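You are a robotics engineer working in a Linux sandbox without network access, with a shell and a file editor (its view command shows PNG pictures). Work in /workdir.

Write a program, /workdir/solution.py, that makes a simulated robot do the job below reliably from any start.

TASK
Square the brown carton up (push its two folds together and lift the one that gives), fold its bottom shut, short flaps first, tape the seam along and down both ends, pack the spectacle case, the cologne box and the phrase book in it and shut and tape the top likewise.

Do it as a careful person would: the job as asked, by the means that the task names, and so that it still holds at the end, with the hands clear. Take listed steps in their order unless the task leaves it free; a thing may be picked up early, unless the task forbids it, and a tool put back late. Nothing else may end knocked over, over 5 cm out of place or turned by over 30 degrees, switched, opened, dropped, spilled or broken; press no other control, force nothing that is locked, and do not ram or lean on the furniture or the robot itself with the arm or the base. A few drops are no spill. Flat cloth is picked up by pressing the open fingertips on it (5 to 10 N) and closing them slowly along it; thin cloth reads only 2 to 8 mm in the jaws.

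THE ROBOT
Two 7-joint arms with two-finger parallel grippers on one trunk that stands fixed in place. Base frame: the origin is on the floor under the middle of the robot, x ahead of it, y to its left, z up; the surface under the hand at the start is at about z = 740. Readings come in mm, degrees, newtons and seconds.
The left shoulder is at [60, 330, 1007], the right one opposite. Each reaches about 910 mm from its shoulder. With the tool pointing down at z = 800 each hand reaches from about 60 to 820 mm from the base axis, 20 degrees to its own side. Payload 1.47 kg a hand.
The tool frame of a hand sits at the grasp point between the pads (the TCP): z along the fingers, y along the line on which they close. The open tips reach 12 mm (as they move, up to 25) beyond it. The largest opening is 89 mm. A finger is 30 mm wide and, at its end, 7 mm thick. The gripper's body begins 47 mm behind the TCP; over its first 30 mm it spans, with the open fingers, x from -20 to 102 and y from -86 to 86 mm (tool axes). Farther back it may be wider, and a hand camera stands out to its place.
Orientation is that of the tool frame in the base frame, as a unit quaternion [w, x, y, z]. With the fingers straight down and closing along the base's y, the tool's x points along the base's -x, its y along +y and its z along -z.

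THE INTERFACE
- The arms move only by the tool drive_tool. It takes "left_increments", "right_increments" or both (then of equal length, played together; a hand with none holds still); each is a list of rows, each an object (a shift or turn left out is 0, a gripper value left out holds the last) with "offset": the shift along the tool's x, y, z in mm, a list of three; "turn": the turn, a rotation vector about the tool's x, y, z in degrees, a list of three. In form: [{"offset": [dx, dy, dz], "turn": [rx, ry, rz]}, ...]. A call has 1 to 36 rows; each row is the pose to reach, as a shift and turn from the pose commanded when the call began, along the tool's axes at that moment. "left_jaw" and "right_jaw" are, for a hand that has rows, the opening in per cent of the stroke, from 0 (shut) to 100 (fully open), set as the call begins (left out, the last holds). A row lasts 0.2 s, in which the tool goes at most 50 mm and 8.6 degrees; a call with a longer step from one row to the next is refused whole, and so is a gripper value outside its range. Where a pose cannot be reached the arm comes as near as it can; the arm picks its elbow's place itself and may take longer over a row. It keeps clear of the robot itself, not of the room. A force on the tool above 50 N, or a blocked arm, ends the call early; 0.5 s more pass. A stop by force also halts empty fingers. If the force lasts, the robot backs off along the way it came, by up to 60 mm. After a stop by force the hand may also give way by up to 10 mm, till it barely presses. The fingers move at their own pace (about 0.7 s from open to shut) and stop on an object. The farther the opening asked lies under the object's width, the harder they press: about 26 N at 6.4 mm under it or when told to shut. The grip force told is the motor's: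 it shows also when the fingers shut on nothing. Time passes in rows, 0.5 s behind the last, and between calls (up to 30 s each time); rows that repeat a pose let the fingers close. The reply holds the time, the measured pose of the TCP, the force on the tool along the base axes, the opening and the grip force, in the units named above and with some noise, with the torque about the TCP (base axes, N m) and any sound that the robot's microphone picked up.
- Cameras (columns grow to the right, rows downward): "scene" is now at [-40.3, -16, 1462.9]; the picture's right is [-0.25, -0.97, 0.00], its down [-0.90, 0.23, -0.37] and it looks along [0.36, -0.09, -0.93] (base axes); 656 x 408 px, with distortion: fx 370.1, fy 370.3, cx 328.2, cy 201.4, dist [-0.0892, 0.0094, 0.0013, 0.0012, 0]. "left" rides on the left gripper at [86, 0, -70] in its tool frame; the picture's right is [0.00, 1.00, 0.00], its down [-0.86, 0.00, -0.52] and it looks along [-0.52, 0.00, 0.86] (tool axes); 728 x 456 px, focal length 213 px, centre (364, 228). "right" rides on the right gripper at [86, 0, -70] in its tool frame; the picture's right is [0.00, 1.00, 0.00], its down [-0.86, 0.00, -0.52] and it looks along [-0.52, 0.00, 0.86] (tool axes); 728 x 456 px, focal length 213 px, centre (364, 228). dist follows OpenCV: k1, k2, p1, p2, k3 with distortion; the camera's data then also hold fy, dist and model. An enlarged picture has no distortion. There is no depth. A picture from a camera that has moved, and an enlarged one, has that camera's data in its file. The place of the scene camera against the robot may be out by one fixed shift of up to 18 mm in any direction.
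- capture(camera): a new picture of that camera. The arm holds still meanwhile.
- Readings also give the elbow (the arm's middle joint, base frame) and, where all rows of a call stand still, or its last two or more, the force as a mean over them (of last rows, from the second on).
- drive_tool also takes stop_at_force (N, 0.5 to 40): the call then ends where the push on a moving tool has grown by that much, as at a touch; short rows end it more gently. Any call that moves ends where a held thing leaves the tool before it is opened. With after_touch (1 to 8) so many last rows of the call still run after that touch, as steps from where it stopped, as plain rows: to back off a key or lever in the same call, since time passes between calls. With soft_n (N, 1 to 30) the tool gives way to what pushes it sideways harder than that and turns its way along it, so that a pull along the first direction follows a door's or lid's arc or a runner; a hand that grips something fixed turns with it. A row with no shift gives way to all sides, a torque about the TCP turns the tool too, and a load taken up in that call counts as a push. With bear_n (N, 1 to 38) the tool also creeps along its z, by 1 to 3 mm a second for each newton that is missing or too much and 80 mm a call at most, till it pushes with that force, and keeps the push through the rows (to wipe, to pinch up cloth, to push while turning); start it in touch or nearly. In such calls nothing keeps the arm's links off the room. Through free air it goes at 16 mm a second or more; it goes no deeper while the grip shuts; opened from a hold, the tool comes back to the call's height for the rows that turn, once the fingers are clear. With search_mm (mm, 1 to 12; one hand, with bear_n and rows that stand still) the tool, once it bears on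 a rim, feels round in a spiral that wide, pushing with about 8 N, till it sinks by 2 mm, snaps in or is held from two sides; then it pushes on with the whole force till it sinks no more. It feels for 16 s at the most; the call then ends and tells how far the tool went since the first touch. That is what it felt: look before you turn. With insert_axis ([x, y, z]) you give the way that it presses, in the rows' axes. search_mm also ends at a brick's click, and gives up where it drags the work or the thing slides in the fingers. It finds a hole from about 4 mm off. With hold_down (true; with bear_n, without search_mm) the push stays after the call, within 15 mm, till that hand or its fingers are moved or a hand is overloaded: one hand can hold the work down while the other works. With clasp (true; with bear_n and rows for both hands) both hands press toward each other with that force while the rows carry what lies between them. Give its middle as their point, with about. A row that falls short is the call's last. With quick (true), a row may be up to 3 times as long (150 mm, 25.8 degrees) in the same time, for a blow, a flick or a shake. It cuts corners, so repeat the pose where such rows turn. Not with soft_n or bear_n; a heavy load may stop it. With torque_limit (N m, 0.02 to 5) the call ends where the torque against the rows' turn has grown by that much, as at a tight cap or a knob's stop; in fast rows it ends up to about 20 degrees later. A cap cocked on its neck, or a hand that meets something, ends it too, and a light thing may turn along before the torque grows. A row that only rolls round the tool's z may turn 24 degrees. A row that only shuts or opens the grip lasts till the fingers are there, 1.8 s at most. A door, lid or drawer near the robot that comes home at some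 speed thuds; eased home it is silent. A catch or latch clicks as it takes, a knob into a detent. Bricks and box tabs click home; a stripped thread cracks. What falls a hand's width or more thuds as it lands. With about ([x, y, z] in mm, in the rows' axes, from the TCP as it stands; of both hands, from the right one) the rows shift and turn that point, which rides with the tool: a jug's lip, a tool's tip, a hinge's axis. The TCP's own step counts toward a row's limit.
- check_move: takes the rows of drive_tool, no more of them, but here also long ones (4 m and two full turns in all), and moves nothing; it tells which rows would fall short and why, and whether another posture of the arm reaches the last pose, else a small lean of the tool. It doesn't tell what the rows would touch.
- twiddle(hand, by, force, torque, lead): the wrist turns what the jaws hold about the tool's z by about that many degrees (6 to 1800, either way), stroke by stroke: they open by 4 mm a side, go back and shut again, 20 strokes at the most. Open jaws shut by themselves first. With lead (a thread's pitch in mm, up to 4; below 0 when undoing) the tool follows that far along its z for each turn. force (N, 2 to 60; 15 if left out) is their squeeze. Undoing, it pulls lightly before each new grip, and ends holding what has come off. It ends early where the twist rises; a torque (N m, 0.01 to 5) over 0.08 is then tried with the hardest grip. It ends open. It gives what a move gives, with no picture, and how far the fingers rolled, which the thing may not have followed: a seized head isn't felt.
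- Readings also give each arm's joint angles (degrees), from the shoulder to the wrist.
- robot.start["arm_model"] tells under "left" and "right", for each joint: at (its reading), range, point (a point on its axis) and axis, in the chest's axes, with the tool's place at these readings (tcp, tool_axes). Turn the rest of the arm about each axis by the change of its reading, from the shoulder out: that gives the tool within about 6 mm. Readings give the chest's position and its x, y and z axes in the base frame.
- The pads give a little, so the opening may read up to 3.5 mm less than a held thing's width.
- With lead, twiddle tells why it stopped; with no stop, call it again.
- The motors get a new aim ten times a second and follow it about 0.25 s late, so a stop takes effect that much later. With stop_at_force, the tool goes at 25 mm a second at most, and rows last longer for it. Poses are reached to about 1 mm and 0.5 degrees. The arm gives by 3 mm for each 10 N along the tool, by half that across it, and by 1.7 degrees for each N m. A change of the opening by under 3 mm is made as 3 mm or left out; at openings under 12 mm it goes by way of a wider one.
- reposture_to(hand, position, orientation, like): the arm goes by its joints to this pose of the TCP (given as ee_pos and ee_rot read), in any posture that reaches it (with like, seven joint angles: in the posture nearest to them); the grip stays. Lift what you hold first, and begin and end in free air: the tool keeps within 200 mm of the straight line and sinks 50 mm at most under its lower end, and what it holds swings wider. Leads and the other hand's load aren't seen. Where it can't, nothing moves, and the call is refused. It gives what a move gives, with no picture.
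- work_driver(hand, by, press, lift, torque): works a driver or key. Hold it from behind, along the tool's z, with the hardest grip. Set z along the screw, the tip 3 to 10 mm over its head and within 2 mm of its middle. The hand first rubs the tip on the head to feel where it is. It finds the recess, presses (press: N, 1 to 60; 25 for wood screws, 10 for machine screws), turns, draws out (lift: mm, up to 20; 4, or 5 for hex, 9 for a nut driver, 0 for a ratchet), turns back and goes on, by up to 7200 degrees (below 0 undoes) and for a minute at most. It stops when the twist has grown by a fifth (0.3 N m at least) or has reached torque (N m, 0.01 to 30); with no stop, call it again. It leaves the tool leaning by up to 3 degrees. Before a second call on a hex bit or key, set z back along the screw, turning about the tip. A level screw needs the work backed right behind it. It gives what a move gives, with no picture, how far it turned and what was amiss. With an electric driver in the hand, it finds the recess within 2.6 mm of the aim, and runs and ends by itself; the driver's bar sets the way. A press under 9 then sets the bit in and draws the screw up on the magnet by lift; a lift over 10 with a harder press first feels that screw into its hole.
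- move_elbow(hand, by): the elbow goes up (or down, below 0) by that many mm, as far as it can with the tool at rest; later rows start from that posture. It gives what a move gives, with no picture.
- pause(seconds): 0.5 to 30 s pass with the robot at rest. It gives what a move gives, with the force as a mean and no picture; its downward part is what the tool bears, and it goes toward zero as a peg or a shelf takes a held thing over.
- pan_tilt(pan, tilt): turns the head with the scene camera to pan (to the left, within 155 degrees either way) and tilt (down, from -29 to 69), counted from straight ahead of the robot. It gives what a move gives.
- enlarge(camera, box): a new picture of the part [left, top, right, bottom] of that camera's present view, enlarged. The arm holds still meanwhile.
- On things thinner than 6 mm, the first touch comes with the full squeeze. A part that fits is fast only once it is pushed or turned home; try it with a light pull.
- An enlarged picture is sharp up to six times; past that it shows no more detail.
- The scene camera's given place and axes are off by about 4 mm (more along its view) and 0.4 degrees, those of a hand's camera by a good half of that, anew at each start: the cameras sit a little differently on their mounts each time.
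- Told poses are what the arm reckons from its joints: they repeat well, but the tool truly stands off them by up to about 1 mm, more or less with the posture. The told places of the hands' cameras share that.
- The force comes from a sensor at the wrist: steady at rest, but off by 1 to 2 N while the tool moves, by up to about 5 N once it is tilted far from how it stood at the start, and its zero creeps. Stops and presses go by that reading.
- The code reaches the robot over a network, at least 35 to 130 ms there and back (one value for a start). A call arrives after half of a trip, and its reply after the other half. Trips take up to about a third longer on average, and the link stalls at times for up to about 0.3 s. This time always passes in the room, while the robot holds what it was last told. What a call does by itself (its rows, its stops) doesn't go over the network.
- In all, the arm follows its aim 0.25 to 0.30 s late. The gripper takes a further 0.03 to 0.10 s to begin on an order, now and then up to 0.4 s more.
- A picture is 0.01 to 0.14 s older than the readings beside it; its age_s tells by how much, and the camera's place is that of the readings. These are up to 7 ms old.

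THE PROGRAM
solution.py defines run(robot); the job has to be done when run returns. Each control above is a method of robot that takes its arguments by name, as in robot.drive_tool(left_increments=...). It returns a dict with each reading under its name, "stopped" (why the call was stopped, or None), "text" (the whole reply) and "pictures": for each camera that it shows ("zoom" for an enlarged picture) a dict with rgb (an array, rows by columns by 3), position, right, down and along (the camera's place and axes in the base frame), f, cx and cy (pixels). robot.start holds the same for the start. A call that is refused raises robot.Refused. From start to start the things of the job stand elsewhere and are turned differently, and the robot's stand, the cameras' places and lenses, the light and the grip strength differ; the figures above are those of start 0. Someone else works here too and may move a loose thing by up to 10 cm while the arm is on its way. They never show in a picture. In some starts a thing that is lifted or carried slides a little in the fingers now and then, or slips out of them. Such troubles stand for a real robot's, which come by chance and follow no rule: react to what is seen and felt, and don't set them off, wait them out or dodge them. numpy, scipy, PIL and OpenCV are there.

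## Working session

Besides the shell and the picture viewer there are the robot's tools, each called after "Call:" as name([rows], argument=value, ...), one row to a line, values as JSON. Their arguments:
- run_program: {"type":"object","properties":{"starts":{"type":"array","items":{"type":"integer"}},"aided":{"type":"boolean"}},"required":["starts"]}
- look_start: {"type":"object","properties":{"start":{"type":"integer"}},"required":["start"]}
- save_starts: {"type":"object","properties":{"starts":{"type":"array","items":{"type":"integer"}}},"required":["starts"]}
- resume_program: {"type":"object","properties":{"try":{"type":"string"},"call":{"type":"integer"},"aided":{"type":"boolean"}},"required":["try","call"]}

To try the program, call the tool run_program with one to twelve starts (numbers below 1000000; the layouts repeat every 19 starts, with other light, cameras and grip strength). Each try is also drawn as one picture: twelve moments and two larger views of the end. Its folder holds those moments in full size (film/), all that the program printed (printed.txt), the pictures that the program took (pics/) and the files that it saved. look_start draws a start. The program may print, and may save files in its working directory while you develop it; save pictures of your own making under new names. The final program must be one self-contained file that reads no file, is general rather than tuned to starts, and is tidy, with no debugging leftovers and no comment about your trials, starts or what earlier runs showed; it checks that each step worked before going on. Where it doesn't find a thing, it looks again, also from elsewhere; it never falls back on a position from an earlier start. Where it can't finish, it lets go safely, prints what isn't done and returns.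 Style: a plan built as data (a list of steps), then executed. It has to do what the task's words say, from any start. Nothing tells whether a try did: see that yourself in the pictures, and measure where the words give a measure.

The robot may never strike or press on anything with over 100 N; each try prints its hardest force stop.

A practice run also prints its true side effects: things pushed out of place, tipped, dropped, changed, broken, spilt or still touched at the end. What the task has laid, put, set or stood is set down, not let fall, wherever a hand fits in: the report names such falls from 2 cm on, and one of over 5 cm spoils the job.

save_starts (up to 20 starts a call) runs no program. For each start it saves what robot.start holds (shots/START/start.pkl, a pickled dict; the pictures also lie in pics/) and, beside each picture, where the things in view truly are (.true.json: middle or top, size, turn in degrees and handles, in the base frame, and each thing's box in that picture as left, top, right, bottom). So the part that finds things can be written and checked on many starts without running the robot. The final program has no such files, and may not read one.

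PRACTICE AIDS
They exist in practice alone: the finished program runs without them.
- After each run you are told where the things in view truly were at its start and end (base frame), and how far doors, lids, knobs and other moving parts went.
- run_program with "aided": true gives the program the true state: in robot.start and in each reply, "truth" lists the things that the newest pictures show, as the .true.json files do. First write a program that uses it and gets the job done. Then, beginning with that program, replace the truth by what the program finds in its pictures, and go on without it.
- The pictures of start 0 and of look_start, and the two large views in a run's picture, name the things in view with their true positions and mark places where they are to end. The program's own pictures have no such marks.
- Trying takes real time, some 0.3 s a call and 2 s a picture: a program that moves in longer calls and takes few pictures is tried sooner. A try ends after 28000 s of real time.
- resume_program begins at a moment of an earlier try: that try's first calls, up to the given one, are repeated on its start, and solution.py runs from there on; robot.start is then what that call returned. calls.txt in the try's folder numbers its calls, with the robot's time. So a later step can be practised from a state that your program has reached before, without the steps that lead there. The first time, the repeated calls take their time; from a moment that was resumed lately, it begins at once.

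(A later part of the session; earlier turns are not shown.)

```bash
cd /workdir && cat src/3_shapes.py src/4_eyes.py
```

```text
# ------------------------------------------------------------------ the things

HALF_LENGTH, HALF_WIDTH, HALF_BOARD = 107.0, 72.0, 1.75
SHORT_HINGE, SHORT_FLAP, LONG_HINGE, LONG_FLAP = 44.0, 66.0, 48.0, 70.0
LONG_PANEL, SHORT_PANEL = 210.0, 140.0
# Height of the walls' middle in each attitude, and of the floor inside.
LYING, BOTTOM_UP, TOP_UP, FLOOR = 73.0, 119.0, 50.0, 8.0
ROLLER = 12.0
GUN, OVERTURNED = 'tape gun', 'overturned tape gun'


class Item(NamedTuple):
    colour: str
    size: tuple      # length, width, height
    coloured: float  # how far its colour reaches down its sides
    depth: float     # how far the fingertips reach down its sides
    seat: tuple      # its place along the carton and its height there
    hand_at: float   # the hand's place along the carton, where its camera clears the flaps


ITEMS = {
    'spectacle case': Item('red', (150, 54, 34), 30, 13, (0, FLOOR), 22),
    'cologne box': Item('blue', (100, 56, 36), 34, 24, (48, FLOOR + 34), 30),
    'phrase book': Item('green', (84, 58, 26), 2, 19, (-53, FLOOR + 34), -34),
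}


def carton_faces(roll, corner=87.0, bottom=(90, 90), top=(0, 0)):
    """Walls and flaps, rolled from bottom up; a pair gives how far the short and the long flaps are folded."""
    c, s = cos_sin(corner)
    long = (LONG_PANEL / 2 + 3.7 * s) * Y
    short = (SHORT_PANEL / 2 + 3.7 * s) * vec(s, -c, 0)
    faces = []
    for side in (1, -1):
        for kind, (middle, half, hinge, flap) in enumerate([(long, short, SHORT_HINGE, SHORT_FLAP),
                                                            (short, long, LONG_HINGE, LONG_FLAP)]):
            edge = side * middle + np.outer([1, -1], half)
            inward = -side * unit(middle - half * (middle @ half) / (half @ half))
            faces.append([edge + hinge * Z, edge - hinge * Z])
            for up, angles in ((Z, bottom), (-Z, top)):
                c, s = cos_sin(angles[kind])
                root = edge + np.outer([-4, 4], unit(half)) + (hinge + HALF_BOARD * abs(s)) * up
                faces.append([root, root + (flap + HALF_BOARD * s) * (c * up + s * inward)])
    faces = np.reshape(faces, (-1, 4, 3)) @ turn(Y, roll).T
    return faces + (4 * cos_sin(corner)[0] ** 2 - faces[..., 2].min()) * Z


def gun_disc(radius, heights):
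    return np.array([vec(-105.3 + radius * c, 60.3 + radius * s, z)
                     for c, s in map(cos_sin, range(0, 360, 15)) for z in heights])


# The gun's frame lies under its roller, x pointing away from the handle.
GUN_HUB, GUN_HANDLE = gun_disc(36.7, [54]), block((-294, -164), (23.8, 43.8), (15, 44))
GUN_OUTLINE = [np.vstack([gun_disc(54, [0, 56]), block((-14, 14), (-14, 28), (0, 58))]), GUN_HANDLE]
# Overturned, its side plate hides all that is red but the handle's end and a sliver of the hub.
GUN_ON_BACK = Pose(68 * Z, turn(Y, -4) @ turn(X, 180))
GUN_UNCOVERED = [np.minimum(GUN_HANDLE, (-181, 99, 99)), np.array([p for p in gun_disc(36.7, [4]) if p[1] > 76])]


class Shape(NamedTuple):
    colour: str
    parts: Callable        # its convex parts, given how far its springy crease is off the usual angle
    yaws: range = range(-30, 31, 15)


def item_shape(item):
    length, width, height = item.size
    box = block((-length / 2, length / 2), (-width / 2, width / 2), (height - item.coloured, height))
    return Shape(item.colour, lambda bend: [box], range(0, 180, 30))


SHAPES = {
    'flat': Shape('card', lambda bend: carton_faces(-90, 2, (0, 0))),
    'tube': Shape('card', lambda bend: carton_faces(-90, 74 + bend, (0, 0))),
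    'upended': Shape('card', lambda bend: carton_faces(0, bottom=(0, 0))),
    'bottom folded': Shape('card', lambda bend: carton_faces(0, bottom=(95, 52 + bend))),
    'bottom taped': Shape('card', lambda bend: carton_faces(0)),
    'on its side': Shape('card', lambda bend: carton_faces(90)),
    'open': Shape('card', lambda bend: carton_faces(180)),
    'flared': Shape('card', lambda bend: carton_faces(180, top=(0, bend - 43))),
    'top folded': Shape('card', lambda bend: carton_faces(180, top=(88, 52 + bend))),
    'top taped': Shape('card', lambda bend: carton_faces(180, top=(90, 90))),
    GUN: Shape('red', lambda bend: [GUN_HUB, GUN_HANDLE], range(0, 360, 20)),
    OVERTURNED: Shape('red', lambda bend: [GUN_ON_BACK.place(part) for part in GUN_UNCOVERED], range(0, 360, 20)),
    **{name: item_shape(item) for name, item in ITEMS.items()},
}


def outline(name, pose=STILL):
    """The convex parts of a whole thing."""
    if name == OVERTURNED:
        return outline(GUN, pose @ GUN_ON_BACK)
    return [pose.place(part) for part in (GUN_OUTLINE if name == GUN else SHAPES[name].parts(0))]


def rim(name):
    """Points all round a thing, a little above the table."""
    edges = [np.linspace(part, np.roll(part, shift, 0), 5) for part in outline(name) for shift in (2, 4)]
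    return np.vstack([edge.reshape(-1, 3) for edge in edges]) * (X + Y) + 10 * Z


class Room(NamedTuple):
    """The table's edges, and the foot and left end of what leans behind the things; a shelf may stand at the left."""
    front: float
    left: float
    back: float
    back_left: float

    def height(self, points, margin):
        """The height of the furniture under points that are to keep a margin from the shelf."""
        x, y = points[..., 0], points[..., 1]
        behind = np.clip(1.7 * (x - self.back) * (y < self.back_left + margin), 0, 275)
        return TABLE + np.where((x > self.front + 395 - margin) & (y > self.left + 25 - margin), 340, behind)



# ------------------------------------------------------------------ seeing

# Colours as log(R / G) and log(G / B), counted from the table's; glossy things look paler under a sheen.
COLOURS = {'grey': [(0, 0)], 'card': [(0.24, 0.38)], 'tape': [(0.5, 0.85)], 'red': [(0.8, 0.02), (0.45, -0.04)],
           'blue': [(-0.33, -0.42), (-0.15, -0.21)], 'green': [(-0.38, 0.3), (-0.22, 0.16)]}
HEAD_POSES = [(-22, 56), (-22, 68), (0, 54), (-45, 54)]
ROUGH_FIT, GOOD_FIT = 0.3, 0.24


class View:
    """A picture, free of distortion, with each pixel's distance from the known colours."""

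    def __init__(self, picture, hidden):
        rgb, f = np.asarray(picture['rgb'], np.uint8), picture['f']
        self.camera = Pose(np.array(picture['position']), np.column_stack([picture[k] for k in ('right', 'down', 'along')]))
        self.f, self.centre = f, vec(picture['cx'], picture['cy'])
        if picture.get('dist') is not None:
            self.f = 0.92 * f
            given, ideal = (np.array([[fx, 0, self.centre[0]], [0, fy, self.centre[1]], Z])
                            for fx, fy in ((f, picture.get('fy', f)), (self.f, self.f)))
            rgb = cv2.undistort(rgb, given, np.array(picture['dist'], float), None, ideal)
        rgb = cv2.GaussianBlur(rgb.astype(np.float32), (0, 0), 0.7)
        self.light = rgb.max(2)
        self.trust = np.clip((self.light - 16) / 16, 0, 1)
        self.hide(hidden)
        tint = -np.diff(np.log(rgb + 4), axis=2)
        bright = tint[self.light * self.trust > 50]
        if len(bright) > 500:
            plain = np.linalg.norm(bright - np.percentile(bright, 25, 0), axis=1) < 0.15
            tint -= np.median(bright[plain] if plain.any() else bright, 0)
        self.distance = {name: np.min([cv2.magnitude(tint[..., 0] - a, tint[..., 1] - b) for a, b in shades], 0)
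                         for name, shades in COLOURS.items()}

    def depth(self, points):
        return (points - self.camera.p) @ self.camera.R[:, 2]

    def project(self, points):
        local = (points - self.camera.p) @ self.camera.R
        return self.centre + self.f * local[..., :2] / np.maximum(local[..., 2:], 10)

    def on_level(self, pixels, z):
        rays = np.column_stack([(pixels - self.centre) / self.f, np.ones(len(pixels))]) @ self.camera.R.T
        return self.camera.p + rays * (z - self.camera.p[2]) / np.minimum(rays[:, 2:], -1e-3)

    def sample(self, image, points):
        """Values of an image at a grid of points in the base frame; nothing where they are out of view."""
        return cv2.remap(image, self.project(points).astype(np.float32), None, cv2.INTER_LINEAR)

    def mask(self, bodies):
        mask = np.zeros(self.light.shape, np.uint8)
        for body in bodies:
            cv2.fillConvexPoly(mask, cv2.convexHull(np.int32(16 * self.project(body))), 1, shift=4)
        return mask

    def hide(self, bodies):
        self.trust[self.mask([body for body in bodies if self.depth(body).min() > 15]) > 0] = 0

    def shows_whole(self, name, pose):
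        """Whether no coloured part of a thing in this pose would be hidden."""
        return all(self.sample(self.trust, pose.place(part)[None]).mean() > 0.6 for part in SHAPES[name].parts(0))

    def evidence(self, colour):
        """1 where a pixel has the colour, -1 where it has another, 0 where it says nothing."""
        other = np.min([distance for name, distance in self.distance.items() if name != colour], 0)
        evidence = np.clip((other - self.distance[colour]) / 0.2, -1, 1) * self.trust
        if colour == 'card':
            # Tape and packed things lie within the carton's outline.
            evidence[(evidence < 0) & (other < self.distance['grey'])] = 0
        return evidence


class Sighting(NamedTuple):
    pose: Pose
    bend: float
    misfit: float    # the share of the shape and its surroundings that looks otherwise


class Overlay:
    """Lays a shape over the patches of its colour. A state is four numbers, the last one a small deviation."""

    def __init__(self, name, views, pose_of):
        self.shape, self.views, self.pose_of = SHAPES[name], views, pose_of
        self.sharp = [view.evidence(self.shape.colour) for view in views]
        self.soft = [cv2.GaussianBlur(evidence, (0, 0), 2) for evidence in self.sharp]

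    def masks(self, state):
        pose = self.pose_of(*state)
        bodies = [pose.place(part) for part in self.shape.parts(np.clip(state[3], -25, 25))]
        return [view.mask(bodies) for view in self.views]

    def cost(self, state):
        return 0.02 * state[3] ** 2 - sum(cv2.mean(evidence, mask)[0] * cv2.countNonZero(mask)
                                          for evidence, mask in zip(self.soft, self.masks(state)))

    def settle(self, state, *sizes):
        for size in sizes:
            simplex = np.vstack([state, state + size * np.diag([1, 1, 0.6, 1])])
            state = minimize(self.cost, state, method='Nelder-Mead',
                             options={'initial_simplex': simplex, 'xatol': size / 25, 'fatol': np.inf, 'maxfev': 250}).x
        return state

    def misfit(self, state):
        agrees = differs = area = 0
        for evidence, mask in zip(self.sharp, self.masks(state)):
            core, near, far = (operation(mask, np.ones((size, size), np.uint8)) > 0
                               for operation, size in ((cv2.erode, 3), (cv2.dilate, 5), (cv2.dilate, 15)))
            agrees += np.maximum(evidence[core], 0).sum()
            differs += np.maximum(-evidence[core], 0).sum() + np.maximum(evidence[far & ~near], 0).sum()
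            area += core.sum()
        return 1.0 if agrees < max(100, 0.2 * area) else (differs + 0.02 * area) / (agrees + differs)

    def sighting(self, state):
        return Sighting(self.pose_of(*state), state[3], self.misfit(state))


def find(name, views, guess, reach):
    """The best match for a thing that stands as the guess does, within reach of it."""
    shape = SHAPES[name]
    middle = np.mean([part.mean(0) for part in shape.parts(0)][:None if shape.colour == 'card' else 1], 0)
    expected = guess.place(middle)

    def pose_of(x, y, yaw, _):
        return Pose(vec(x, y, guess.p[2]), turn(Z, yaw)) @ Pose(-middle * (X + Y), np.eye(3))

    def seeds(places):
        return [min((vec(*place[:2], guess.yaw + yaw, 0) for yaw in shape.yaws), key=overlay.cost) for place in places]

    overlay = Overlay(name, views, pose_of)
    starts = sorted(seeds(expected + block((0, -60, 60), (0, -60, 60), [0])), key=overlay.cost)[:3]
    for view, evidence in zip(views, overlay.soft):
        _, _, stats, centres = cv2.connectedComponentsWithStats(np.uint8(evidence > 0.3))
        largest = [i for i in 1 + np.argsort(-stats[1:, cv2.CC_STAT_AREA])[:6] if stats[i, cv2.CC_STAT_AREA] > 60]
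        starts += seeds(p for p in view.on_level(centres[largest], expected[2]) if np.linalg.norm(p - expected) < reach)
    states = [state for state in (overlay.settle(start, 16) for start in starts)
              if np.linalg.norm(state[:2] - expected[:2]) < reach]
    if not states:
        return Sighting(guess, 0.0, 1.0)
    patch = min(states, key=overlay.misfit)[:2]
    state = min((state for state in states if np.linalg.norm(state[:2] - patch) < 40), key=overlay.cost)
    if name not in (GUN, OVERTURNED):
        state[2] = guess.yaw + (state[2] - guess.yaw + 90) % 180 - 90
    return overlay.sighting(overlay.settle(state, 6, 2))


def find_in_hand(name, view, tool, grip):
    """The best match for a thing that was gripped so, and may have slid between the pads."""
    overlay = Overlay(name, [view], lambda x, z, angle, y: tool @ Pose(vec(x, y, z), turn(Y, angle)) @ grip.inverse())
    return overlay.sighting(min((overlay.settle(vec(0, 0, angle, 0), 8, 4, 1.5) for angle in (-20, 0, 20)), key=overlay.cost))


def find_room(view, flat, things):
    """The table's front and left edges, and the foot of whatever stands behind the things."""
    bodies = [part for name, pose in {**things, 'flat': flat}.items() for part in outline(name, pose)]
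    rightmost, leftmost = np.percentile(np.vstack(bodies)[:, 1], (0, 100))
    bare = np.uint8(view.trust > 0) & ~cv2.dilate(view.mask(bodies), np.ones((9, 9), np.uint8))

    def grid(xs, ys):
        return np.stack(np.broadcast_arrays(xs[:, None], ys, TABLE), 2)

    def edge(places, points):
        """Going outward, the first steep fall in brightness."""
        light = np.ma.array(view.sample(view.light, points), mask=view.sample(bare, points) == 0)
        fall = np.ma.median(light[:-2] - light[2:], 1).filled(0)
        return places[1 + np.argmax(fall >= 0.6 * fall.max())]

    xs = np.arange(flat.p[0], 120, -3)
    front = edge(xs, grid(xs, np.arange(rightmost, leftmost, 10)))
    ys = leftmost - 30 + np.arange(0, 300, 3)
    left = edge(ys, grid(front + np.arange(20, 330, 10), ys).swapaxes(0, 1))
    beyond = grid(np.arange(flat.p[0] + 190, 1000, 3), np.arange(-650, left - 30, 3))
    printed = cv2.erode(view.sample(bare & (view.evidence('card') > 0.5), beyond), np.ones((3, 3), np.uint8))
    if not printed.any():
        return Room(front, left, flat.p[0] + 120, left)
    return Room(front, left, beyond[printed > 0][:, 0].min() - 70, beyond[printed > 0][:, 1].max() + 28)


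def shows_tape(view, carton, points):
    """Whether each of these points of the carton has more of the tape's tint than the card on both sides of it."""
    across = carton.place(points[:, None] + np.outer([-12, -6, 6, 12, -52, -42, 42, 52], X))
    tint = view.sample(view.distance['card'] - view.distance['tape'], across)
    return np.all(np.median(tint[:, :4], 1) - np.median(tint[:, 4:], 1) > 0.25)


def area_inside(view, carton, colour):
    """Square millimetres of a colour that show through the mouth of the open carton."""
    mouth = carton.place(block((-HALF_WIDTH, HALF_WIDTH), (-HALF_LENGTH, HALF_LENGTH), [TOP_UP + SHORT_HINGE]))
    if view.depth(mouth).min() < 15:
        return 0.0
    return np.sum(view.evidence(colour)[view.mask([mouth]) > 0] > 0.5) * (view.depth(carton.p + TOP_UP * Z) / view.f) ** 2


class Eyes:
    def __init__(self, hands):
        self.hands = hands

    def view(self, camera, hidden=()):
        return View(self.hands.call('capture', camera=camera)['pictures'][camera], [*self.hands.outlines(), *hidden])

    def look(self, cameras):
        """Views in which the arms and their load say nothing."""
        load = self.hands.load
        held = outline(load.name, self.hands.pose(load.hand) @ (load.grip.tool @ load.slid).inverse()) if load else []
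        return [self.view(camera, held) for camera in cameras]

    def load_in_hand(self):
        """The load's pose in the tool's frame, or None."""
        load = self.hands.load
        if not load.grip.firm:
            return None
        tool = self.hands.pose(load.hand)
        sighting = find_in_hand(load.name, self.view(load.hand), tool, load.grip.tool)
        return tool.inverse() @ sighting.pose if sighting.misfit < ROUGH_FIT else None

    def watch_load(self):
        """Notes how far the load has slid, and gives that as a distance and an angle."""
        load, seen = self.hands.load, self.load_in_hand()
        if seen:
            load.slid = load.first_seen @ seen.inverse()
        return STILL.gap(load.slid)
```

View /workdir/runs/063_start103/pics/013_scene.png

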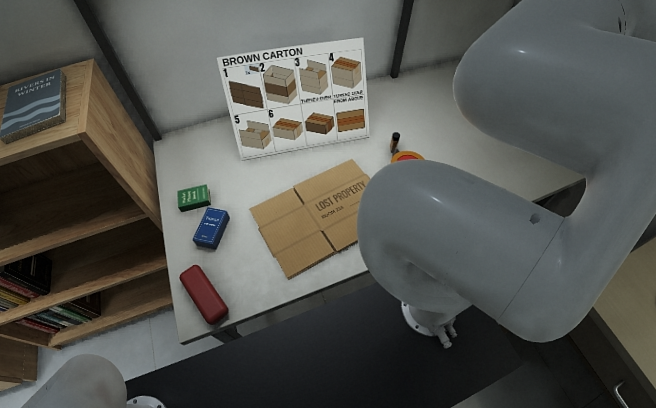

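View /workdir/runs/063_start103/film.png

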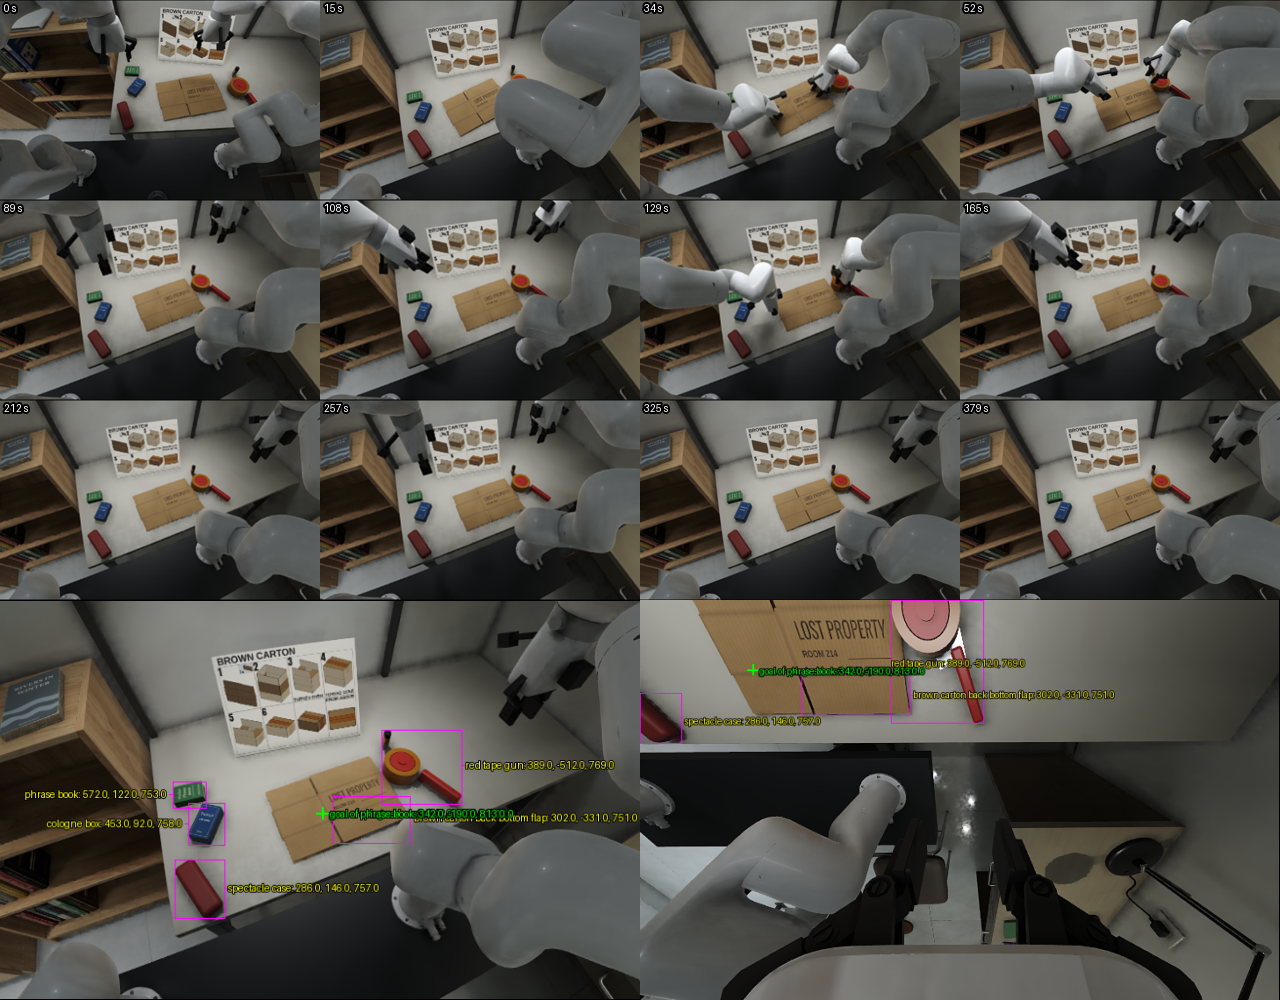

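```bash
cd /workdir && cat src/1_geom.py src/2_arms.py src/5_poses.py
```

```text
"""Squares up a flat carton, shuts and tapes its bottom, packs it, shuts and tapes its top.

Lengths are in mm, angles in degrees, forces in N. A thing's frame has its origin on the
table and z up; the carton's y runs along its seam to the robot's left.
"""
import math
import re
from contextlib import suppress
from dataclasses import dataclass
from functools import partial
from itertools import product
from typing import Callable, NamedTuple

import cv2
import numpy as np
from scipy.optimize import minimize
from scipy.spatial.transform import Rotation

X, Y, Z = np.eye(3)
SIDE = {'left': 1, 'right': -1}
OTHER = {'left': 'right', 'right': 'left'}
TABLE = 740.0


class Trouble(Exception):
    """A step did not work out."""


class Hindered(Trouble):
    """A move ended before its goal."""


def require(condition, complaint):
    if not condition:
        raise Trouble(complaint)


# ------------------------------------------------------------------ geometry

def vec(*values):
    return np.array(values, float)


def unit(v):
    return v / np.linalg.norm(v)


def cos_sin(angle):
    return math.cos(math.radians(angle)), math.sin(math.radians(angle))


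def turn(axis, angle):
    return Rotation.from_rotvec(axis * angle, degrees=True).as_matrix()


def turn_between(a, b):
    """Rotation vector from orientation a to b, in a's axes."""
    return Rotation.from_matrix(a.T @ b).as_rotvec(degrees=True)


def running_turns(start, orientations):
    """Rotation vectors from a start to one orientation after another; they run on past half a turn."""
    turns = [np.zeros(3)]
    for R in orientations:
        short = turn_between(start, R)
        long = short * (1 - 360 / max(np.linalg.norm(short), 1e-9))
        turns.append(min(short, long, key=lambda option: np.linalg.norm(option - turns[-1])))
    return turns[1:]


def axes(z, x):
    """Orientation with this z axis and its x axis as near to x as it can be."""
    z = unit(z)
    x = unit(x - z * (x @ z))
    return np.column_stack([x, np.cross(z, x), z])


def sweep(first, last, step):
    return np.linspace(first, last, max(2, math.ceil(abs(last - first) / step) + 1))


class Pose(NamedTuple):
    p: np.ndarray
    R: np.ndarray

    def __matmul__(self, other):
        return Pose(self.p + self.R @ other.p, self.R @ other.R)

    def inverse(self):
        return Pose(-self.R.T @ self.p, self.R.T)

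    def place(self, points):
        return self.p + points @ self.R.T

    def moved(self, offset):
        return Pose(self.p + offset, self.R)

    def at_height(self, z):
        return Pose(vec(self.p[0], self.p[1], z), self.R)

    def toward(self, other, part):
        rotation = Rotation.from_rotvec(part * turn_between(self.R, other.R), degrees=True)
        return Pose(self.p + part * (other.p - self.p), self.R @ rotation.as_matrix())

    def gap(self, other):
        """Distance and angle to another pose."""
        return np.linalg.norm(other.p - self.p), np.linalg.norm(turn_between(self.R, other.R))

    @property
    def yaw(self):
        return math.degrees(math.atan2(self.R[1, 0], self.R[0, 0]))


def turned(axis, angle):
    return Pose(np.zeros(3), turn(axis, angle))


STILL = turned(Z, 0)


def on_table(x, y, yaw=0.0):
    return Pose(vec(x, y, TABLE), turn(Z, yaw))


def block(x, y, z):
    """The corners of a box with these ranges."""
    return np.array(list(product(x, y, z)), float)


def clearance(points, pose, corners):
    """How far the points stay off the box that encloses these corners in a frame; below zero inside it."""
    local = pose.inverse().place(points)
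    return np.maximum(corners.min(0) - local, local - corners.max(0)).max(1).min()


def in_turn(*moves):
    """Equally long ways from moves made one after another; a hand with no part in a move waits."""
    ways = {hand: [] for hand in moves[0]}
    for move in moves:
        count = len(next(iter(move.values())))
        for hand, way in ways.items():
            way += move.get(hand) or [way[-1]] * count
    return ways


def fill_in(ways, step, twist):
    """Splits the legs of equally long lists of poses into rows that are played together."""
    rows = [[] for _ in ways]
    for i in range(1, len(ways[0])):
        gaps = [way[i - 1].gap(way[i]) for way in ways]
        count = max(1, math.ceil(max(max(d / step, a / twist) for d, a in gaps) - 1e-6))
        for row, way in zip(rows, ways):
            row += [way[i - 1].toward(way[i], (k + 1) / count) for k in range(count)]
    return rows


# ------------------------------------------------------------------ the arms

STROKE = 88.7
FINGER_HALF_WIDTH, FINGER_THICKNESS = 15.0, 7.0
WRIST_TO_TCP, EASY_REACH = 247.0, 625.0
TRAVEL_HEIGHT, MIDLINE, ELBOW_ROOM = TABLE + 390, -230.0, 220.0
TOLERABLE, HOPELESS = 1.5, 20.0    # as faults
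MAST = np.linspace(vec(-90, 0, TABLE), vec(-60, 0, TABLE + 720), 12)
CAMERA = vec(90, 0, -80)
# An arm is reckoned as a chain of points from the shoulder over the TCP to the camera.
ELBOW, WRIST, GRIPPER, TCP = 4, 10, 12, 15
LINK_POINTS = np.array([np.interp(np.arange(17), [0, ELBOW, WRIST, 11, TCP, 16], knot) for knot in np.eye(6)]).T


def tip_reach(opening):
    """How far the fingertips stand out beyond the TCP."""
    return float(np.interp(opening, [0, 20, 44.5, 55, 64, STROKE], [24.5, 25.2, 23.7, 22.3, 20.6, 12.3]))


def fingertips(point, R, opening, x=0.0, y=0.0):
    """Tool pose that has the spot (x, y) of the fingertips' plane at a point."""
    return Pose(point - R @ vec(x, y, tip_reach(opening)), R)


def hand_parts(opening):
    """Boxes round the gripper's body, its camera, its fingers and their knuckles."""
    half = opening / 2
    finger = [block((-17, 17), (half - 2, half + 14), (-22, tip_reach(opening) + 2)), block((-16, 16), (half, half + 45), (-55, -30))]
    return [block((-45, 31), (-56, 56), (-68, -46)), block((65, 110), (-20, 20), (-105, -60)),
            *[part * vec(1, side, 1) for side in (1, -1) for part in finger]]


def fault(margin, comfortable):
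    """Nothing for a comfortable margin, one for no margin, and steeply more beyond."""
    return np.maximum(1 - margin / comfortable, 0) ** 4


class Postures(NamedTuple):
    """Postures in which an arm can begin a way."""
    faults: np.ndarray
    joints: np.ndarray
    links: np.ndarray    # by posture, moment and point of the chain


class Arm:
    """Kinematics of one arm, to choose a posture that lasts through a whole way."""

    def __init__(self, start, hand):
        model, chest = start['arm_model'][hand], np.array(start['chest axes'])
        self.side = SIDE[hand]
        self.at, self.limits = np.array(model['at']), np.array(model['range'])
        self.points = start['chest position'] + np.array(model['point']) @ chest
        self.axes = np.array([unit(a) for a in np.array(model['axis']) @ chest])
        self.tool = Pose(start['chest position'] + np.array(model['tcp']) @ chest,
                         (np.array(model['tool_axes']) @ chest).T)
        self.seeds = np.random.default_rng(0).uniform(
            [-120, -50, -120, 70, -90, -20, -160], [120, 50, 120, 160, 90, 110, 160], (120, 7))

    def in_reach(self, pose):
        """The pose, drawn toward the shoulder as far as the arm's length asks."""
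        out = pose.place(-WRIST_TO_TCP * Z) - self.points[1]
        reach = EASY_REACH + 50 * np.linalg.norm(np.cross(unit(out), pose.R[:, 2])) ** 2
        excess = np.linalg.norm(out[:2]) - math.sqrt(max(reach ** 2 - out[2] ** 2, 0))
        return pose.moved(-max(excess, 0) * unit(out * (X + Y)))

    def forward(self, joints):
        """TCP, tool axes, joint points and joint axes for rows of joint angles."""
        R, t = np.tile(np.eye(3), (len(joints), 1, 1)), np.zeros((len(joints), 3))
        points, directions = [], []
        for point, axis, angle in zip(self.points, self.axes, np.radians(joints - self.at).T):
            points.append(R @ point + t)
            directions.append(R @ axis)
            R = R @ Rotation.from_rotvec(angle[:, None] * axis).as_matrix()
            t = points[-1] - R @ point
        return R @ self.tool.p + t, R @ self.tool.R, np.stack(points, 1), np.stack(directions, 1)

    def solve(self, joints, pose, rounds):
        """Least joint motion toward a pose; also gives what is still missing."""
        for _ in range(rounds):
            p, R, points, directions = self.forward(joints)
            error = np.hstack([pose.p - p, 300 * Rotation.from_matrix(pose.R @ R.swapaxes(1, 2)).as_rotvec()])
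            jacobian = np.concatenate([np.cross(directions, p[:, None] - points), 300 * directions], 2)
            gram = jacobian.swapaxes(1, 2) @ jacobian + 100 * np.eye(6)
            change = np.degrees(jacobian @ np.linalg.solve(gram, error[..., None]))[..., 0]
            change *= np.minimum(1, 20 / (np.abs(change).max(1, keepdims=True) + 1e-9))
            joints = np.clip(joints + change, *self.limits.T)
        return joints, np.linalg.norm(error, axis=1)

    def skeleton(self, joints):
        """The chain of points for rows of joint angles."""
        p, R, points, _ = self.forward(joints)
        knots = np.stack([*points.swapaxes(0, 1)[1:6:2], p - WRIST_TO_TCP * R[:, :, 2], p, p + R @ CAMERA], 1)
        return np.einsum('ij,njk->nik', LINK_POINTS, knots)

    @staticmethod
    def crowding(links, room):
        """How badly the links come near the furniture, the arm's own column and the mast."""
        arm = links[:, :, ELBOW:GRIPPER + 2]
        beside_column = links[:, :, WRIST] - links[:, :, 0]
        beside_column[..., 2] = np.maximum(beside_column[..., 2], 0)
        return (fault((arm[..., 2] - 50 - np.maximum(room.height(arm, 62), TABLE + 60)).min((1, 2)), 60)
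                + fault(np.linalg.norm(beside_column, axis=2).min(1) - 140, 60)
                + fault(np.linalg.norm(arm[..., None, :] - MAST, axis=4).min((1, 2, 3)) - 95, 60))

    def postures(self, rows, present, room, settled):
        """Plays the rows from many postures, or from the present one alone, and keeps the best."""
        first = present[None]
        if not settled:
            first, missing = self.solve(np.vstack([first, self.seeds]), rows[0], 40)
            first = first[missing <= max(2, missing.min())]
        joints, links, to_limit, short = first, [], [], []
        for pose in rows:
            joints, missing = self.solve(joints, pose, 4)
            links.append(self.skeleton(joints))
            to_limit.append(np.minimum(joints - self.limits[:, 0], self.limits[:, 1] - joints).min(1))
            short.append(missing)
        links = np.stack(links, 1)
        faults = (fault(np.min(to_limit, 0) - 4, 30) + np.max(short, 0) / 2 + self.crowding(links, room)
                  + (first[:, 2] / 200) ** 2 + np.abs(first - present).sum(1) / 2000)
        best = np.argsort(faults)[:30]
        return Postures(faults[best], first[best], links[best].astype(np.float32))


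class Grip(NamedTuple):
    tool: Pose       # in the thing's frame
    hover: Pose      # from where the hand's camera looks for the thing
    width: float     # of the thing between the pads
    wide: float      # the opening on the way down
    tight: float     # the opening that is asked for to hold it
    firm: bool = True    # whether the thing keeps its pose between the pads


@dataclass
class Load:
    hand: str
    name: str
    grip: Grip
    opening: float
    first_seen: Pose = None    # the thing in the tool's frame, before it was lifted
    slid: Pose = STILL         # what the tool has to make up for since then


class Hands:
    """Moves both hands through poses given in the base frame."""

    def __init__(self, robot):
        self.robot, self.reply = robot, robot.start
        self.arms = {hand: Arm(robot.start, hand) for hand in SIDE}
        self.aim = {hand: self.pose(hand) for hand in SIDE}
        self.zero = {hand: np.zeros(3) for hand in SIDE}
        self.load = None

    def call(self, name, **arguments):
        try:
            reply = getattr(self.robot, name)(**arguments)
        except self.robot.Refused as refusal:
            raise Trouble(f'{name} was refused: {refusal}') from refusal
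        if 'left_ee_pos' in reply:
            self.reply = reply
        return reply

    def pose(self, hand):
        w, x, y, z = self.reply[hand + '_ee_rot']
        return Pose(np.array(self.reply[hand + '_ee_pos']), Rotation.from_quat([x, y, z, w]).as_matrix())

    def joints(self, hand):
        return np.array(self.reply[hand + '_joint angles'])

    def opening(self, hand):
        return self.reply[hand + '_width']

    def force(self, hand):
        return np.array(self.reply[hand + '_contact_force']) - self.zero[hand]

    def wait(self, seconds):
        self.call('pause', seconds=seconds)

    def tare(self, *hands):
        self.wait(0.5)
        for hand in hands:
            self.zero[hand] = self.zero[hand] + self.force(hand)

    def increments(self, rows):
        return {hand + '_increments': [{'offset': (self.aim[hand].inverse() @ pose).p.tolist(), 'turn': rotation.tolist()}
                                       for pose, rotation in zip(poses, running_turns(self.aim[hand].R, [pose.R for pose in poses]))]
                for hand, poses in rows.items()}

    def play(self, rows, openings=None, **options):
        """Plays equally long lists of poses; tells whether a touch ended them."""
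        count = len(next(iter(rows.values())))
        jaws = {hand + '_jaw': min(100.0, 100 * width / STROKE) for hand, width in (openings or {}).items()}
        for first in range(0, count, 36):
            increments = self.increments({hand: poses[first:first + 36] for hand, poses in rows.items()})
            reply = self.call('drive_tool', **increments, **(jaws if first == 0 else {}), **options)
            stop = reply['stopped'] or ('a pose is out of reach' if 'out of reach' in reply['text'] else None)
            wanted = {hand: rows.get(hand, [self.aim[hand]] * count) for hand in SIDE}
            self.aim = {hand: self.pose(hand) if stop else wanted[hand][:first + 36][-1] for hand in SIDE}
            self.check_load()
            if stop and 'changed' in stop:
                return True
            if stop:
                # Open fingers that come off the flaps are reported like a lost load.
                where = re.search(r'stopped in row (\d+) .*the held thing left', reply['text'])
                if not where:
                    raise Hindered(stop)
                row = min(first + int(where[1]), count) - 1
                return self.move({hand: poses[row:] for hand, poses in wanted.items()}, 45, 8, **options)
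        return False

    def grip(self, hand, name, grip):
        self.set_jaws({hand: grip.tight})
        self.load = Load(hand, name, grip, self.opening(hand))

    def let_go(self, opening):
        hand, self.load = self.load.hand, None
        self.set_jaws({hand: opening})

    def holds(self, hand):
        return self.load is not None and self.load.hand == hand

    def slid(self, hand):
        return self.load.slid if self.holds(hand) else STILL

    def check_load(self):
        load = self.load
        if load and self.opening(load.hand) < load.opening - 3.5:
            self.load = None
            raise Trouble(f'the {load.name} slipped out of the fingers')

    def ease_off(self):
        """Gives way to whatever the hands bear on."""
        for _ in range(4):
            pushes = {hand: self.force(hand) for hand in SIDE if np.linalg.norm(self.force(hand)) > 9}
            if pushes:
                self.shift({hand: 8 * unit(push) for hand, push in pushes.items()}, 4)

    def move(self, ways, step=35, twist=7, openings=None, **options):
        """Takes each hand through its pose or list of poses."""
        ways = {hand: [self.aim[hand]] + ([way] if isinstance(way, Pose) else list(way))
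                for hand, way in ways.items()}
        return self.play(dict(zip(ways, fill_in(list(ways.values()), step, twist))), openings, **options)

    def feel_way(self, ways, step=15):
        """Moves slowly where nothing should be met."""
        require(not self.move(ways, step, stop_at_force=10), 'something is in the way')

    def shift(self, offsets, step=35, **options):
        return self.move({hand: self.aim[hand].moved(offset) for hand, offset in offsets.items()}, step, **options)

    def set_jaws(self, openings):
        self.play({hand: [self.aim[hand]] for hand in openings}, openings)

    def press(self, directions, newtons, stiffness, reach=25):
        """Feeds each hand along its direction till it pushes with that force."""
        fed = dict.fromkeys(directions, 0.0)
        for _ in range(14):
            lack = {hand: newtons + self.force(hand) @ way for hand, way in directions.items()}
            if max(map(abs, lack.values())) < 0.7 + 0.1 * newtons:
                return
            feed = {hand: float(np.clip(lack[hand] / stiffness, -6, 6)) for hand in directions}
            fed = {hand: fed[hand] + feed[hand] for hand in directions}
            require(max(fed.values()) < reach, 'nothing pushes back where the carton should be')
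            self.play({hand: [self.aim[hand].moved(feed[hand] * way * part) for part in (0.5, 1, 1, 1)]
                       for hand, way in directions.items()})
        raise Trouble('the push does not settle')

    def aloft(self, hand, pose):
        """The pose at a height where neither the hand nor its load can swing into anything, and that on its own side."""
        over = pose.at_height(TRAVEL_HEIGHT + (80 if self.holds(hand) else 0))
        intrusion = max(0, ELBOW_ROOM - SIDE[hand] * (pose.p[1] - MIDLINE))
        return [self.arms[hand].in_reach(over.moved(aside * SIDE[hand] * Y)) for aside in (0, intrusion)]

    def withdraw(self, **options):
        """Takes both hands straight up and then apart; where the arms hinder each other, a little apart first."""
        for sidestep in (0, 40, 80):
            first = {hand: self.aim[hand].moved(sidestep * vec(0, side, 0.3)) for hand, side in SIDE.items()}
            ways = {hand: [pose] + self.aloft(hand, pose) for hand, pose in first.items()}
            ways = {hand: way for hand, way in ways.items() if self.aim[hand].gap(way[-1])[0] > 2}
            with suppress(Hindered):
                if not (ways and self.move(ways, 45, **options)):
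                    return
            self.ease_off()
        raise Trouble('the hands cannot be withdrawn')

    def back_out(self):
        """Withdraws by feel, as it is not known what the hands are near."""
        self.ease_off()
        self.withdraw(stop_at_force=15)

    def rows_from_aloft(self, ways):
        ways = {hand: self.aloft(hand, way[0])[::-1] + way for hand, way in ways.items()}
        return {hand: way[:1] + rows for (hand, way), rows in zip(ways.items(), fill_in(list(ways.values()), 60, 15))}

    def fault_of(self, hand, way, room):
        """How badly a way suits an arm that has the room to itself."""
        return self.arms[hand].postures(self.rows_from_aloft({hand: way})[hand], self.joints(hand), room, False).faults[0]

    def rank_postures(self, hand, rows, room, settled):
        """An arm's postures for rows that are played beside the other arm's, and their faults."""
        own, other = (self.arms[side].postures(rows.get(side, [self.aim[side]]), self.joints(side), room, fixed)
                      for side, fixed in ((hand, False), (OTHER[hand], OTHER[hand] in settled)))
        faults = own.faults.copy()
        for i, links in enumerate(own.links):
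            gaps = np.linalg.norm(links[:, 2:, None] - other.links[:, :, None, 2:], axis=4)
            gaps[:, :, GRIPPER - 1:, GRIPPER - 1:] = np.inf
            faults[i] += np.min(fault(gaps.min((1, 2, 3)) - 95, 70) + other.faults - other.faults.min())
        return own.joints, faults

    def reposture(self, hand, pose, joints):
        """Tells whether the arm got to the pose, if not in that posture then in its present one."""
        x, y, z, w = Rotation.from_matrix(pose.R).as_quat().tolist()
        try:
            reply = self.call('reposture_to', hand=hand, position=pose.p.tolist(), orientation=[w, x, y, z],
                              like=joints.tolist())
        except Trouble:
            if self.falling_short({hand: [pose]}):
                return False
            self.move({hand: pose}, 45)
            return True
        self.aim[hand] = self.pose(hand) if reply['stopped'] else pose
        self.check_load()
        require(not reply['stopped'], reply['stopped'])
        return True

    def falling_short(self, rows):
        """The hands that could not play their rows to the end."""
        picks = np.unique(np.linspace(0, len(next(iter(rows.values()))) - 1, 36).round().astype(int))
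        verdict = self.call('check_move', **self.increments({hand: [rows[hand][i] for i in picks] for hand in rows}))['text']
        return [hand for hand in rows if f'{hand} hand would fall short' in verdict]

    def begin(self, ways, room):
        """Brings hands high over the first poses of their ways, in postures that last all along."""
        self.withdraw()
        rows, tried = self.rows_from_aloft(ways), {hand: [] for hand in ways}
        unfit = list(ways)
        for _ in range(5):
            for hand in unfit.copy():
                joints, faults = self.rank_postures(hand, rows, room, SIDE.keys() - set(unfit))
                require(faults.min() < HOPELESS, f'the {hand} arm cannot get there')
                faults += sum(0.5 * (np.abs(joints - earlier).max(1) < 25) for earlier in tried[hand])
                tried[hand].append(joints[faults.argmin()])
                if self.reposture(hand, rows[hand][0], tried[hand][-1]):
                    unfit.remove(hand)
            unfit = unfit or self.falling_short(rows)
            if not unfit:
                self.move({hand: self.aloft(hand, way[0])[0] for hand, way in ways.items()}, 45)
                return
        raise Trouble(f'the {unfit[0]} arm has no posture for it')

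    def outlines(self):
        """Convex bodies that enclose both arms."""
        bodies = []
        for hand, arm in self.arms.items():
            bodies += [self.pose(hand).place(part) for part in hand_parts(self.opening(hand))]
            bodies += [point + 52 * block(*[(-1, 1)] * 3) for point in arm.skeleton(self.joints(hand)[None])[0, :TCP - 1]]
        return bodies

# ------------------------------------------------------------------ hand poses in the carton's frame

DOWN = axes(-Z, X)
FOLD_OPENING, CLASP_OPENING = 44.5, 44.5


def from_end(hand, elevation):
    """Pointing at the carton from the hand's own end, the camera on top."""
    c, s = cos_sin(elevation)
    return axes(-(c * SIDE[hand] * Y + s * Z), Z)


def leaning(hand, lean):
    """Pointing down and a little inward, the camera on the outside."""
    return turn(X, -SIDE[hand] * lean) @ axes(-Z, SIDE[hand] * Y)


ASLANT = turn(Z, 46) @ from_end('left', 32)


def on_folds(hand, long_slope, short_slope, gap=0.0):
    """Fingers' edges on a fold of the flat carton, whose lower panels rise at these slopes."""
    side, panel, slope, other = ((1, LONG_PANEL, long_slope, short_slope) if hand == 'left' else
                                 (-1, SHORT_PANEL, short_slope, long_slope))
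    c, s = cos_sin(slope)
    bulge = 2.4 * cos_sin((long_slope + short_slope) / 2)[1] + gap
    fold = vec(0, (SHORT_PANEL - LONG_PANEL) / 2 + side * (panel * c + bulge), 4 + panel * s)
    R = leaning(hand, max(0, other - 60))
    return fingertips(fold + min(11, fold[2] - 2) * R[:, 2], R, FOLD_OPENING, -FINGER_HALF_WIDTH)


def on_end_wall(hand, height, roll, gap=0.0):
    """Fingertips on an end wall, rolled about the carton's long axis."""
    rolled = turn(Y, roll)
    point = height * Z + rolled @ vec(0, SIDE[hand] * (HALF_LENGTH + HALF_BOARD + gap), 20)
    return fingertips(point, rolled @ from_end(hand, 50), CLASP_OPENING, FINGER_HALF_WIDTH)


def on_flap(hinge, way, angle, radius, R, opening=0.0):
    """A fingertip behind a flap that is tilted by an angle toward a way."""
    c, s = cos_sin(angle)
    normal = s * Z - c * way
    thickness = FINGER_THICKNESS / 2 if opening else FINGER_THICKNESS
    stand_off = HALF_BOARD + FINGER_HALF_WIDTH * abs(normal @ R[:, 0]) + thickness * abs(normal @ R[:, 1])
    return fingertips(hinge + radius * (c * Z + s * way) + stand_off * normal, R, opening)


def on_short_bottom_flap(hand, angle):
    way = -SIDE[hand] * Y
    return on_flap((BOTTOM_UP + SHORT_HINGE) * Z - HALF_LENGTH * way, way, angle, 45, leaning(hand, 17))


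def on_long_bottom_flap(hand, angle):
    """The left hand folds the near flap, the right the far one."""
    way = SIDE[hand] * X
    return on_flap(vec(0, -5 * SIDE[hand], BOTTOM_UP + LONG_HINGE) - HALF_WIDTH * way, way, angle, 52, leaning(hand, 35))


def on_short_top_flap(hand, angle):
    """The right hand is open, so that its second finger comes down on the left flap."""
    hinge = vec(0, SIDE[hand] * HALF_LENGTH, TOP_UP + SHORT_HINGE)
    if hand == 'left':
        return on_flap(hinge - 15 * X, -Y, angle, 42, from_end(hand, 35))
    spread = (STROKE + FINGER_THICKNESS) / 2
    radius = np.interp(angle, [55, 78], [45, HALF_LENGTH - spread])
    return on_flap(hinge + 33 * X, Y, angle, radius, DOWN, STROKE).moved(spread * Y)


def on_long_top_flap(hand, angle):
    """As at the bottom; while it still leans outward, the flap is pushed by its edge."""
    R, along = (turn(Z, 45) @ leaning(hand, 40), 20) if hand == 'left' else (from_end(hand, 45), -30)
    way = SIDE[hand] * X
    pose = on_flap(vec(0, along, TOP_UP + LONG_HINGE) - HALF_WIDTH * way, way, max(angle, 0), 52, R)
    c, s = cos_sin(min(angle, 0))
    return pose.moved(LONG_FLAP * (s * way + (c - 1) * Z))


def inside_long_flap(hand, angle):
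    way = -SIDE[hand] * X
    return on_flap(vec(0, 12 * SIDE[hand], TOP_UP + LONG_HINGE) + HALF_WIDTH * way, way, angle, 55, from_end(hand, 55))


def astride_seam(top, along):
    return fingertips(vec(0, along, top), ASLANT, STROKE, -FINGER_HALF_WIDTH)


def facing_end(hand, top):
    """The camera sees an end wall and the top."""
    return fingertips(vec(0, 200 * SIDE[hand], top + 110), leaning(hand, 32), STROKE)


def grips_for(item):
    """The grips on an item, and the tool's pose when the item is on its seat in the carton."""
    _, width, height = item.size
    camera = -math.copysign(1, item.hand_at)
    tool = fingertips(vec(camera * (item.hand_at - item.seat[0]), 0, height - item.depth), DOWN, width)
    grips = [Grip(turned(Z, yaw) @ tool, turned(Z, yaw) @ tool.moved(vec(-45, 0, 110)), width, width + 18, width - 7)
             for yaw in (0, 180)]
    return grips, Pose(vec(0, *item.seat), turn(Z, 90 * camera)) @ tool


ROLLER_IN_GUN = Pose(28.5 * Z, np.eye(3))
GRIP_IN_GUN = Pose(vec(-197, 33.8, 31.5), axes(X - Z, X + Z))
TAPING_GRIP = Grip(GRIP_IN_GUN, GRIP_IN_GUN.moved(130 * Z), 22, 62, 0)
GRIP_AT_ROLLER = ROLLER_IN_GUN.inverse() @ GRIP_IN_GUN
# The roller's place along the carton when it touches an end wall, and how far down that wall it goes.
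AT_WALL, TAIL = HALF_LENGTH + HALF_BOARD + ROLLER, 44.0


def tail_grips(name):
    """Grips on the handle's very end, about which the gun swings down when it is lifted."""
    tail = vec(-266, 33.8 if name == GUN else -33.8, 3)
    tools = [fingertips(tail, turn(Z, yaw) @ DOWN, 20) for yaw in (0, 180)]
    return [Grip(tool, tool.moved(vec(90, 0, 170)), 22, 50, 0, firm=False) for tool in tools]


def laying_out(slope, upright):
    """Holding the tail of the gun, which stands aslant on its nose; upright is the tool's orientation once it lies."""
    tail = Pose(ROLLER * X, turn(Y, slope)).place(vec(-278, 33.8, 24))
    return fingertips(tail, turn(Y, -min(60, 1.2 * slope)) @ upright, 20)


def by_the_far_side(first, last):
    """A way between two upright tool poses on which the camera swings round where the wrist has its range."""
    return [first, Pose((first.p + last.p) / 2, turn(Z, (first.yaw + last.yaw) / 2) @ DOWN), last]


def carrying_gun(along, height):
    """The gun half way between lying and taping."""
    return Pose(vec(130, along, height), turn(Y, 45)) @ GRIP_AT_ROLLER


def taping(along, height, lean, push=np.zeros(3)):
    """Tool pose that has the roller at a place over the seam, and bears on it with a push."""
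    c, s = cos_sin(lean)
    tool = Pose(vec(0, along, height), axes(X, s * Y - c * Z)) @ GRIP_AT_ROLLER
    lever = (vec(0, along, height) - tool.p) / 1000
    give = 0.2 * push + 1000 * np.cross(math.radians(1.7) * np.cross(lever, push), lever)
    return tool.moved(give)
```

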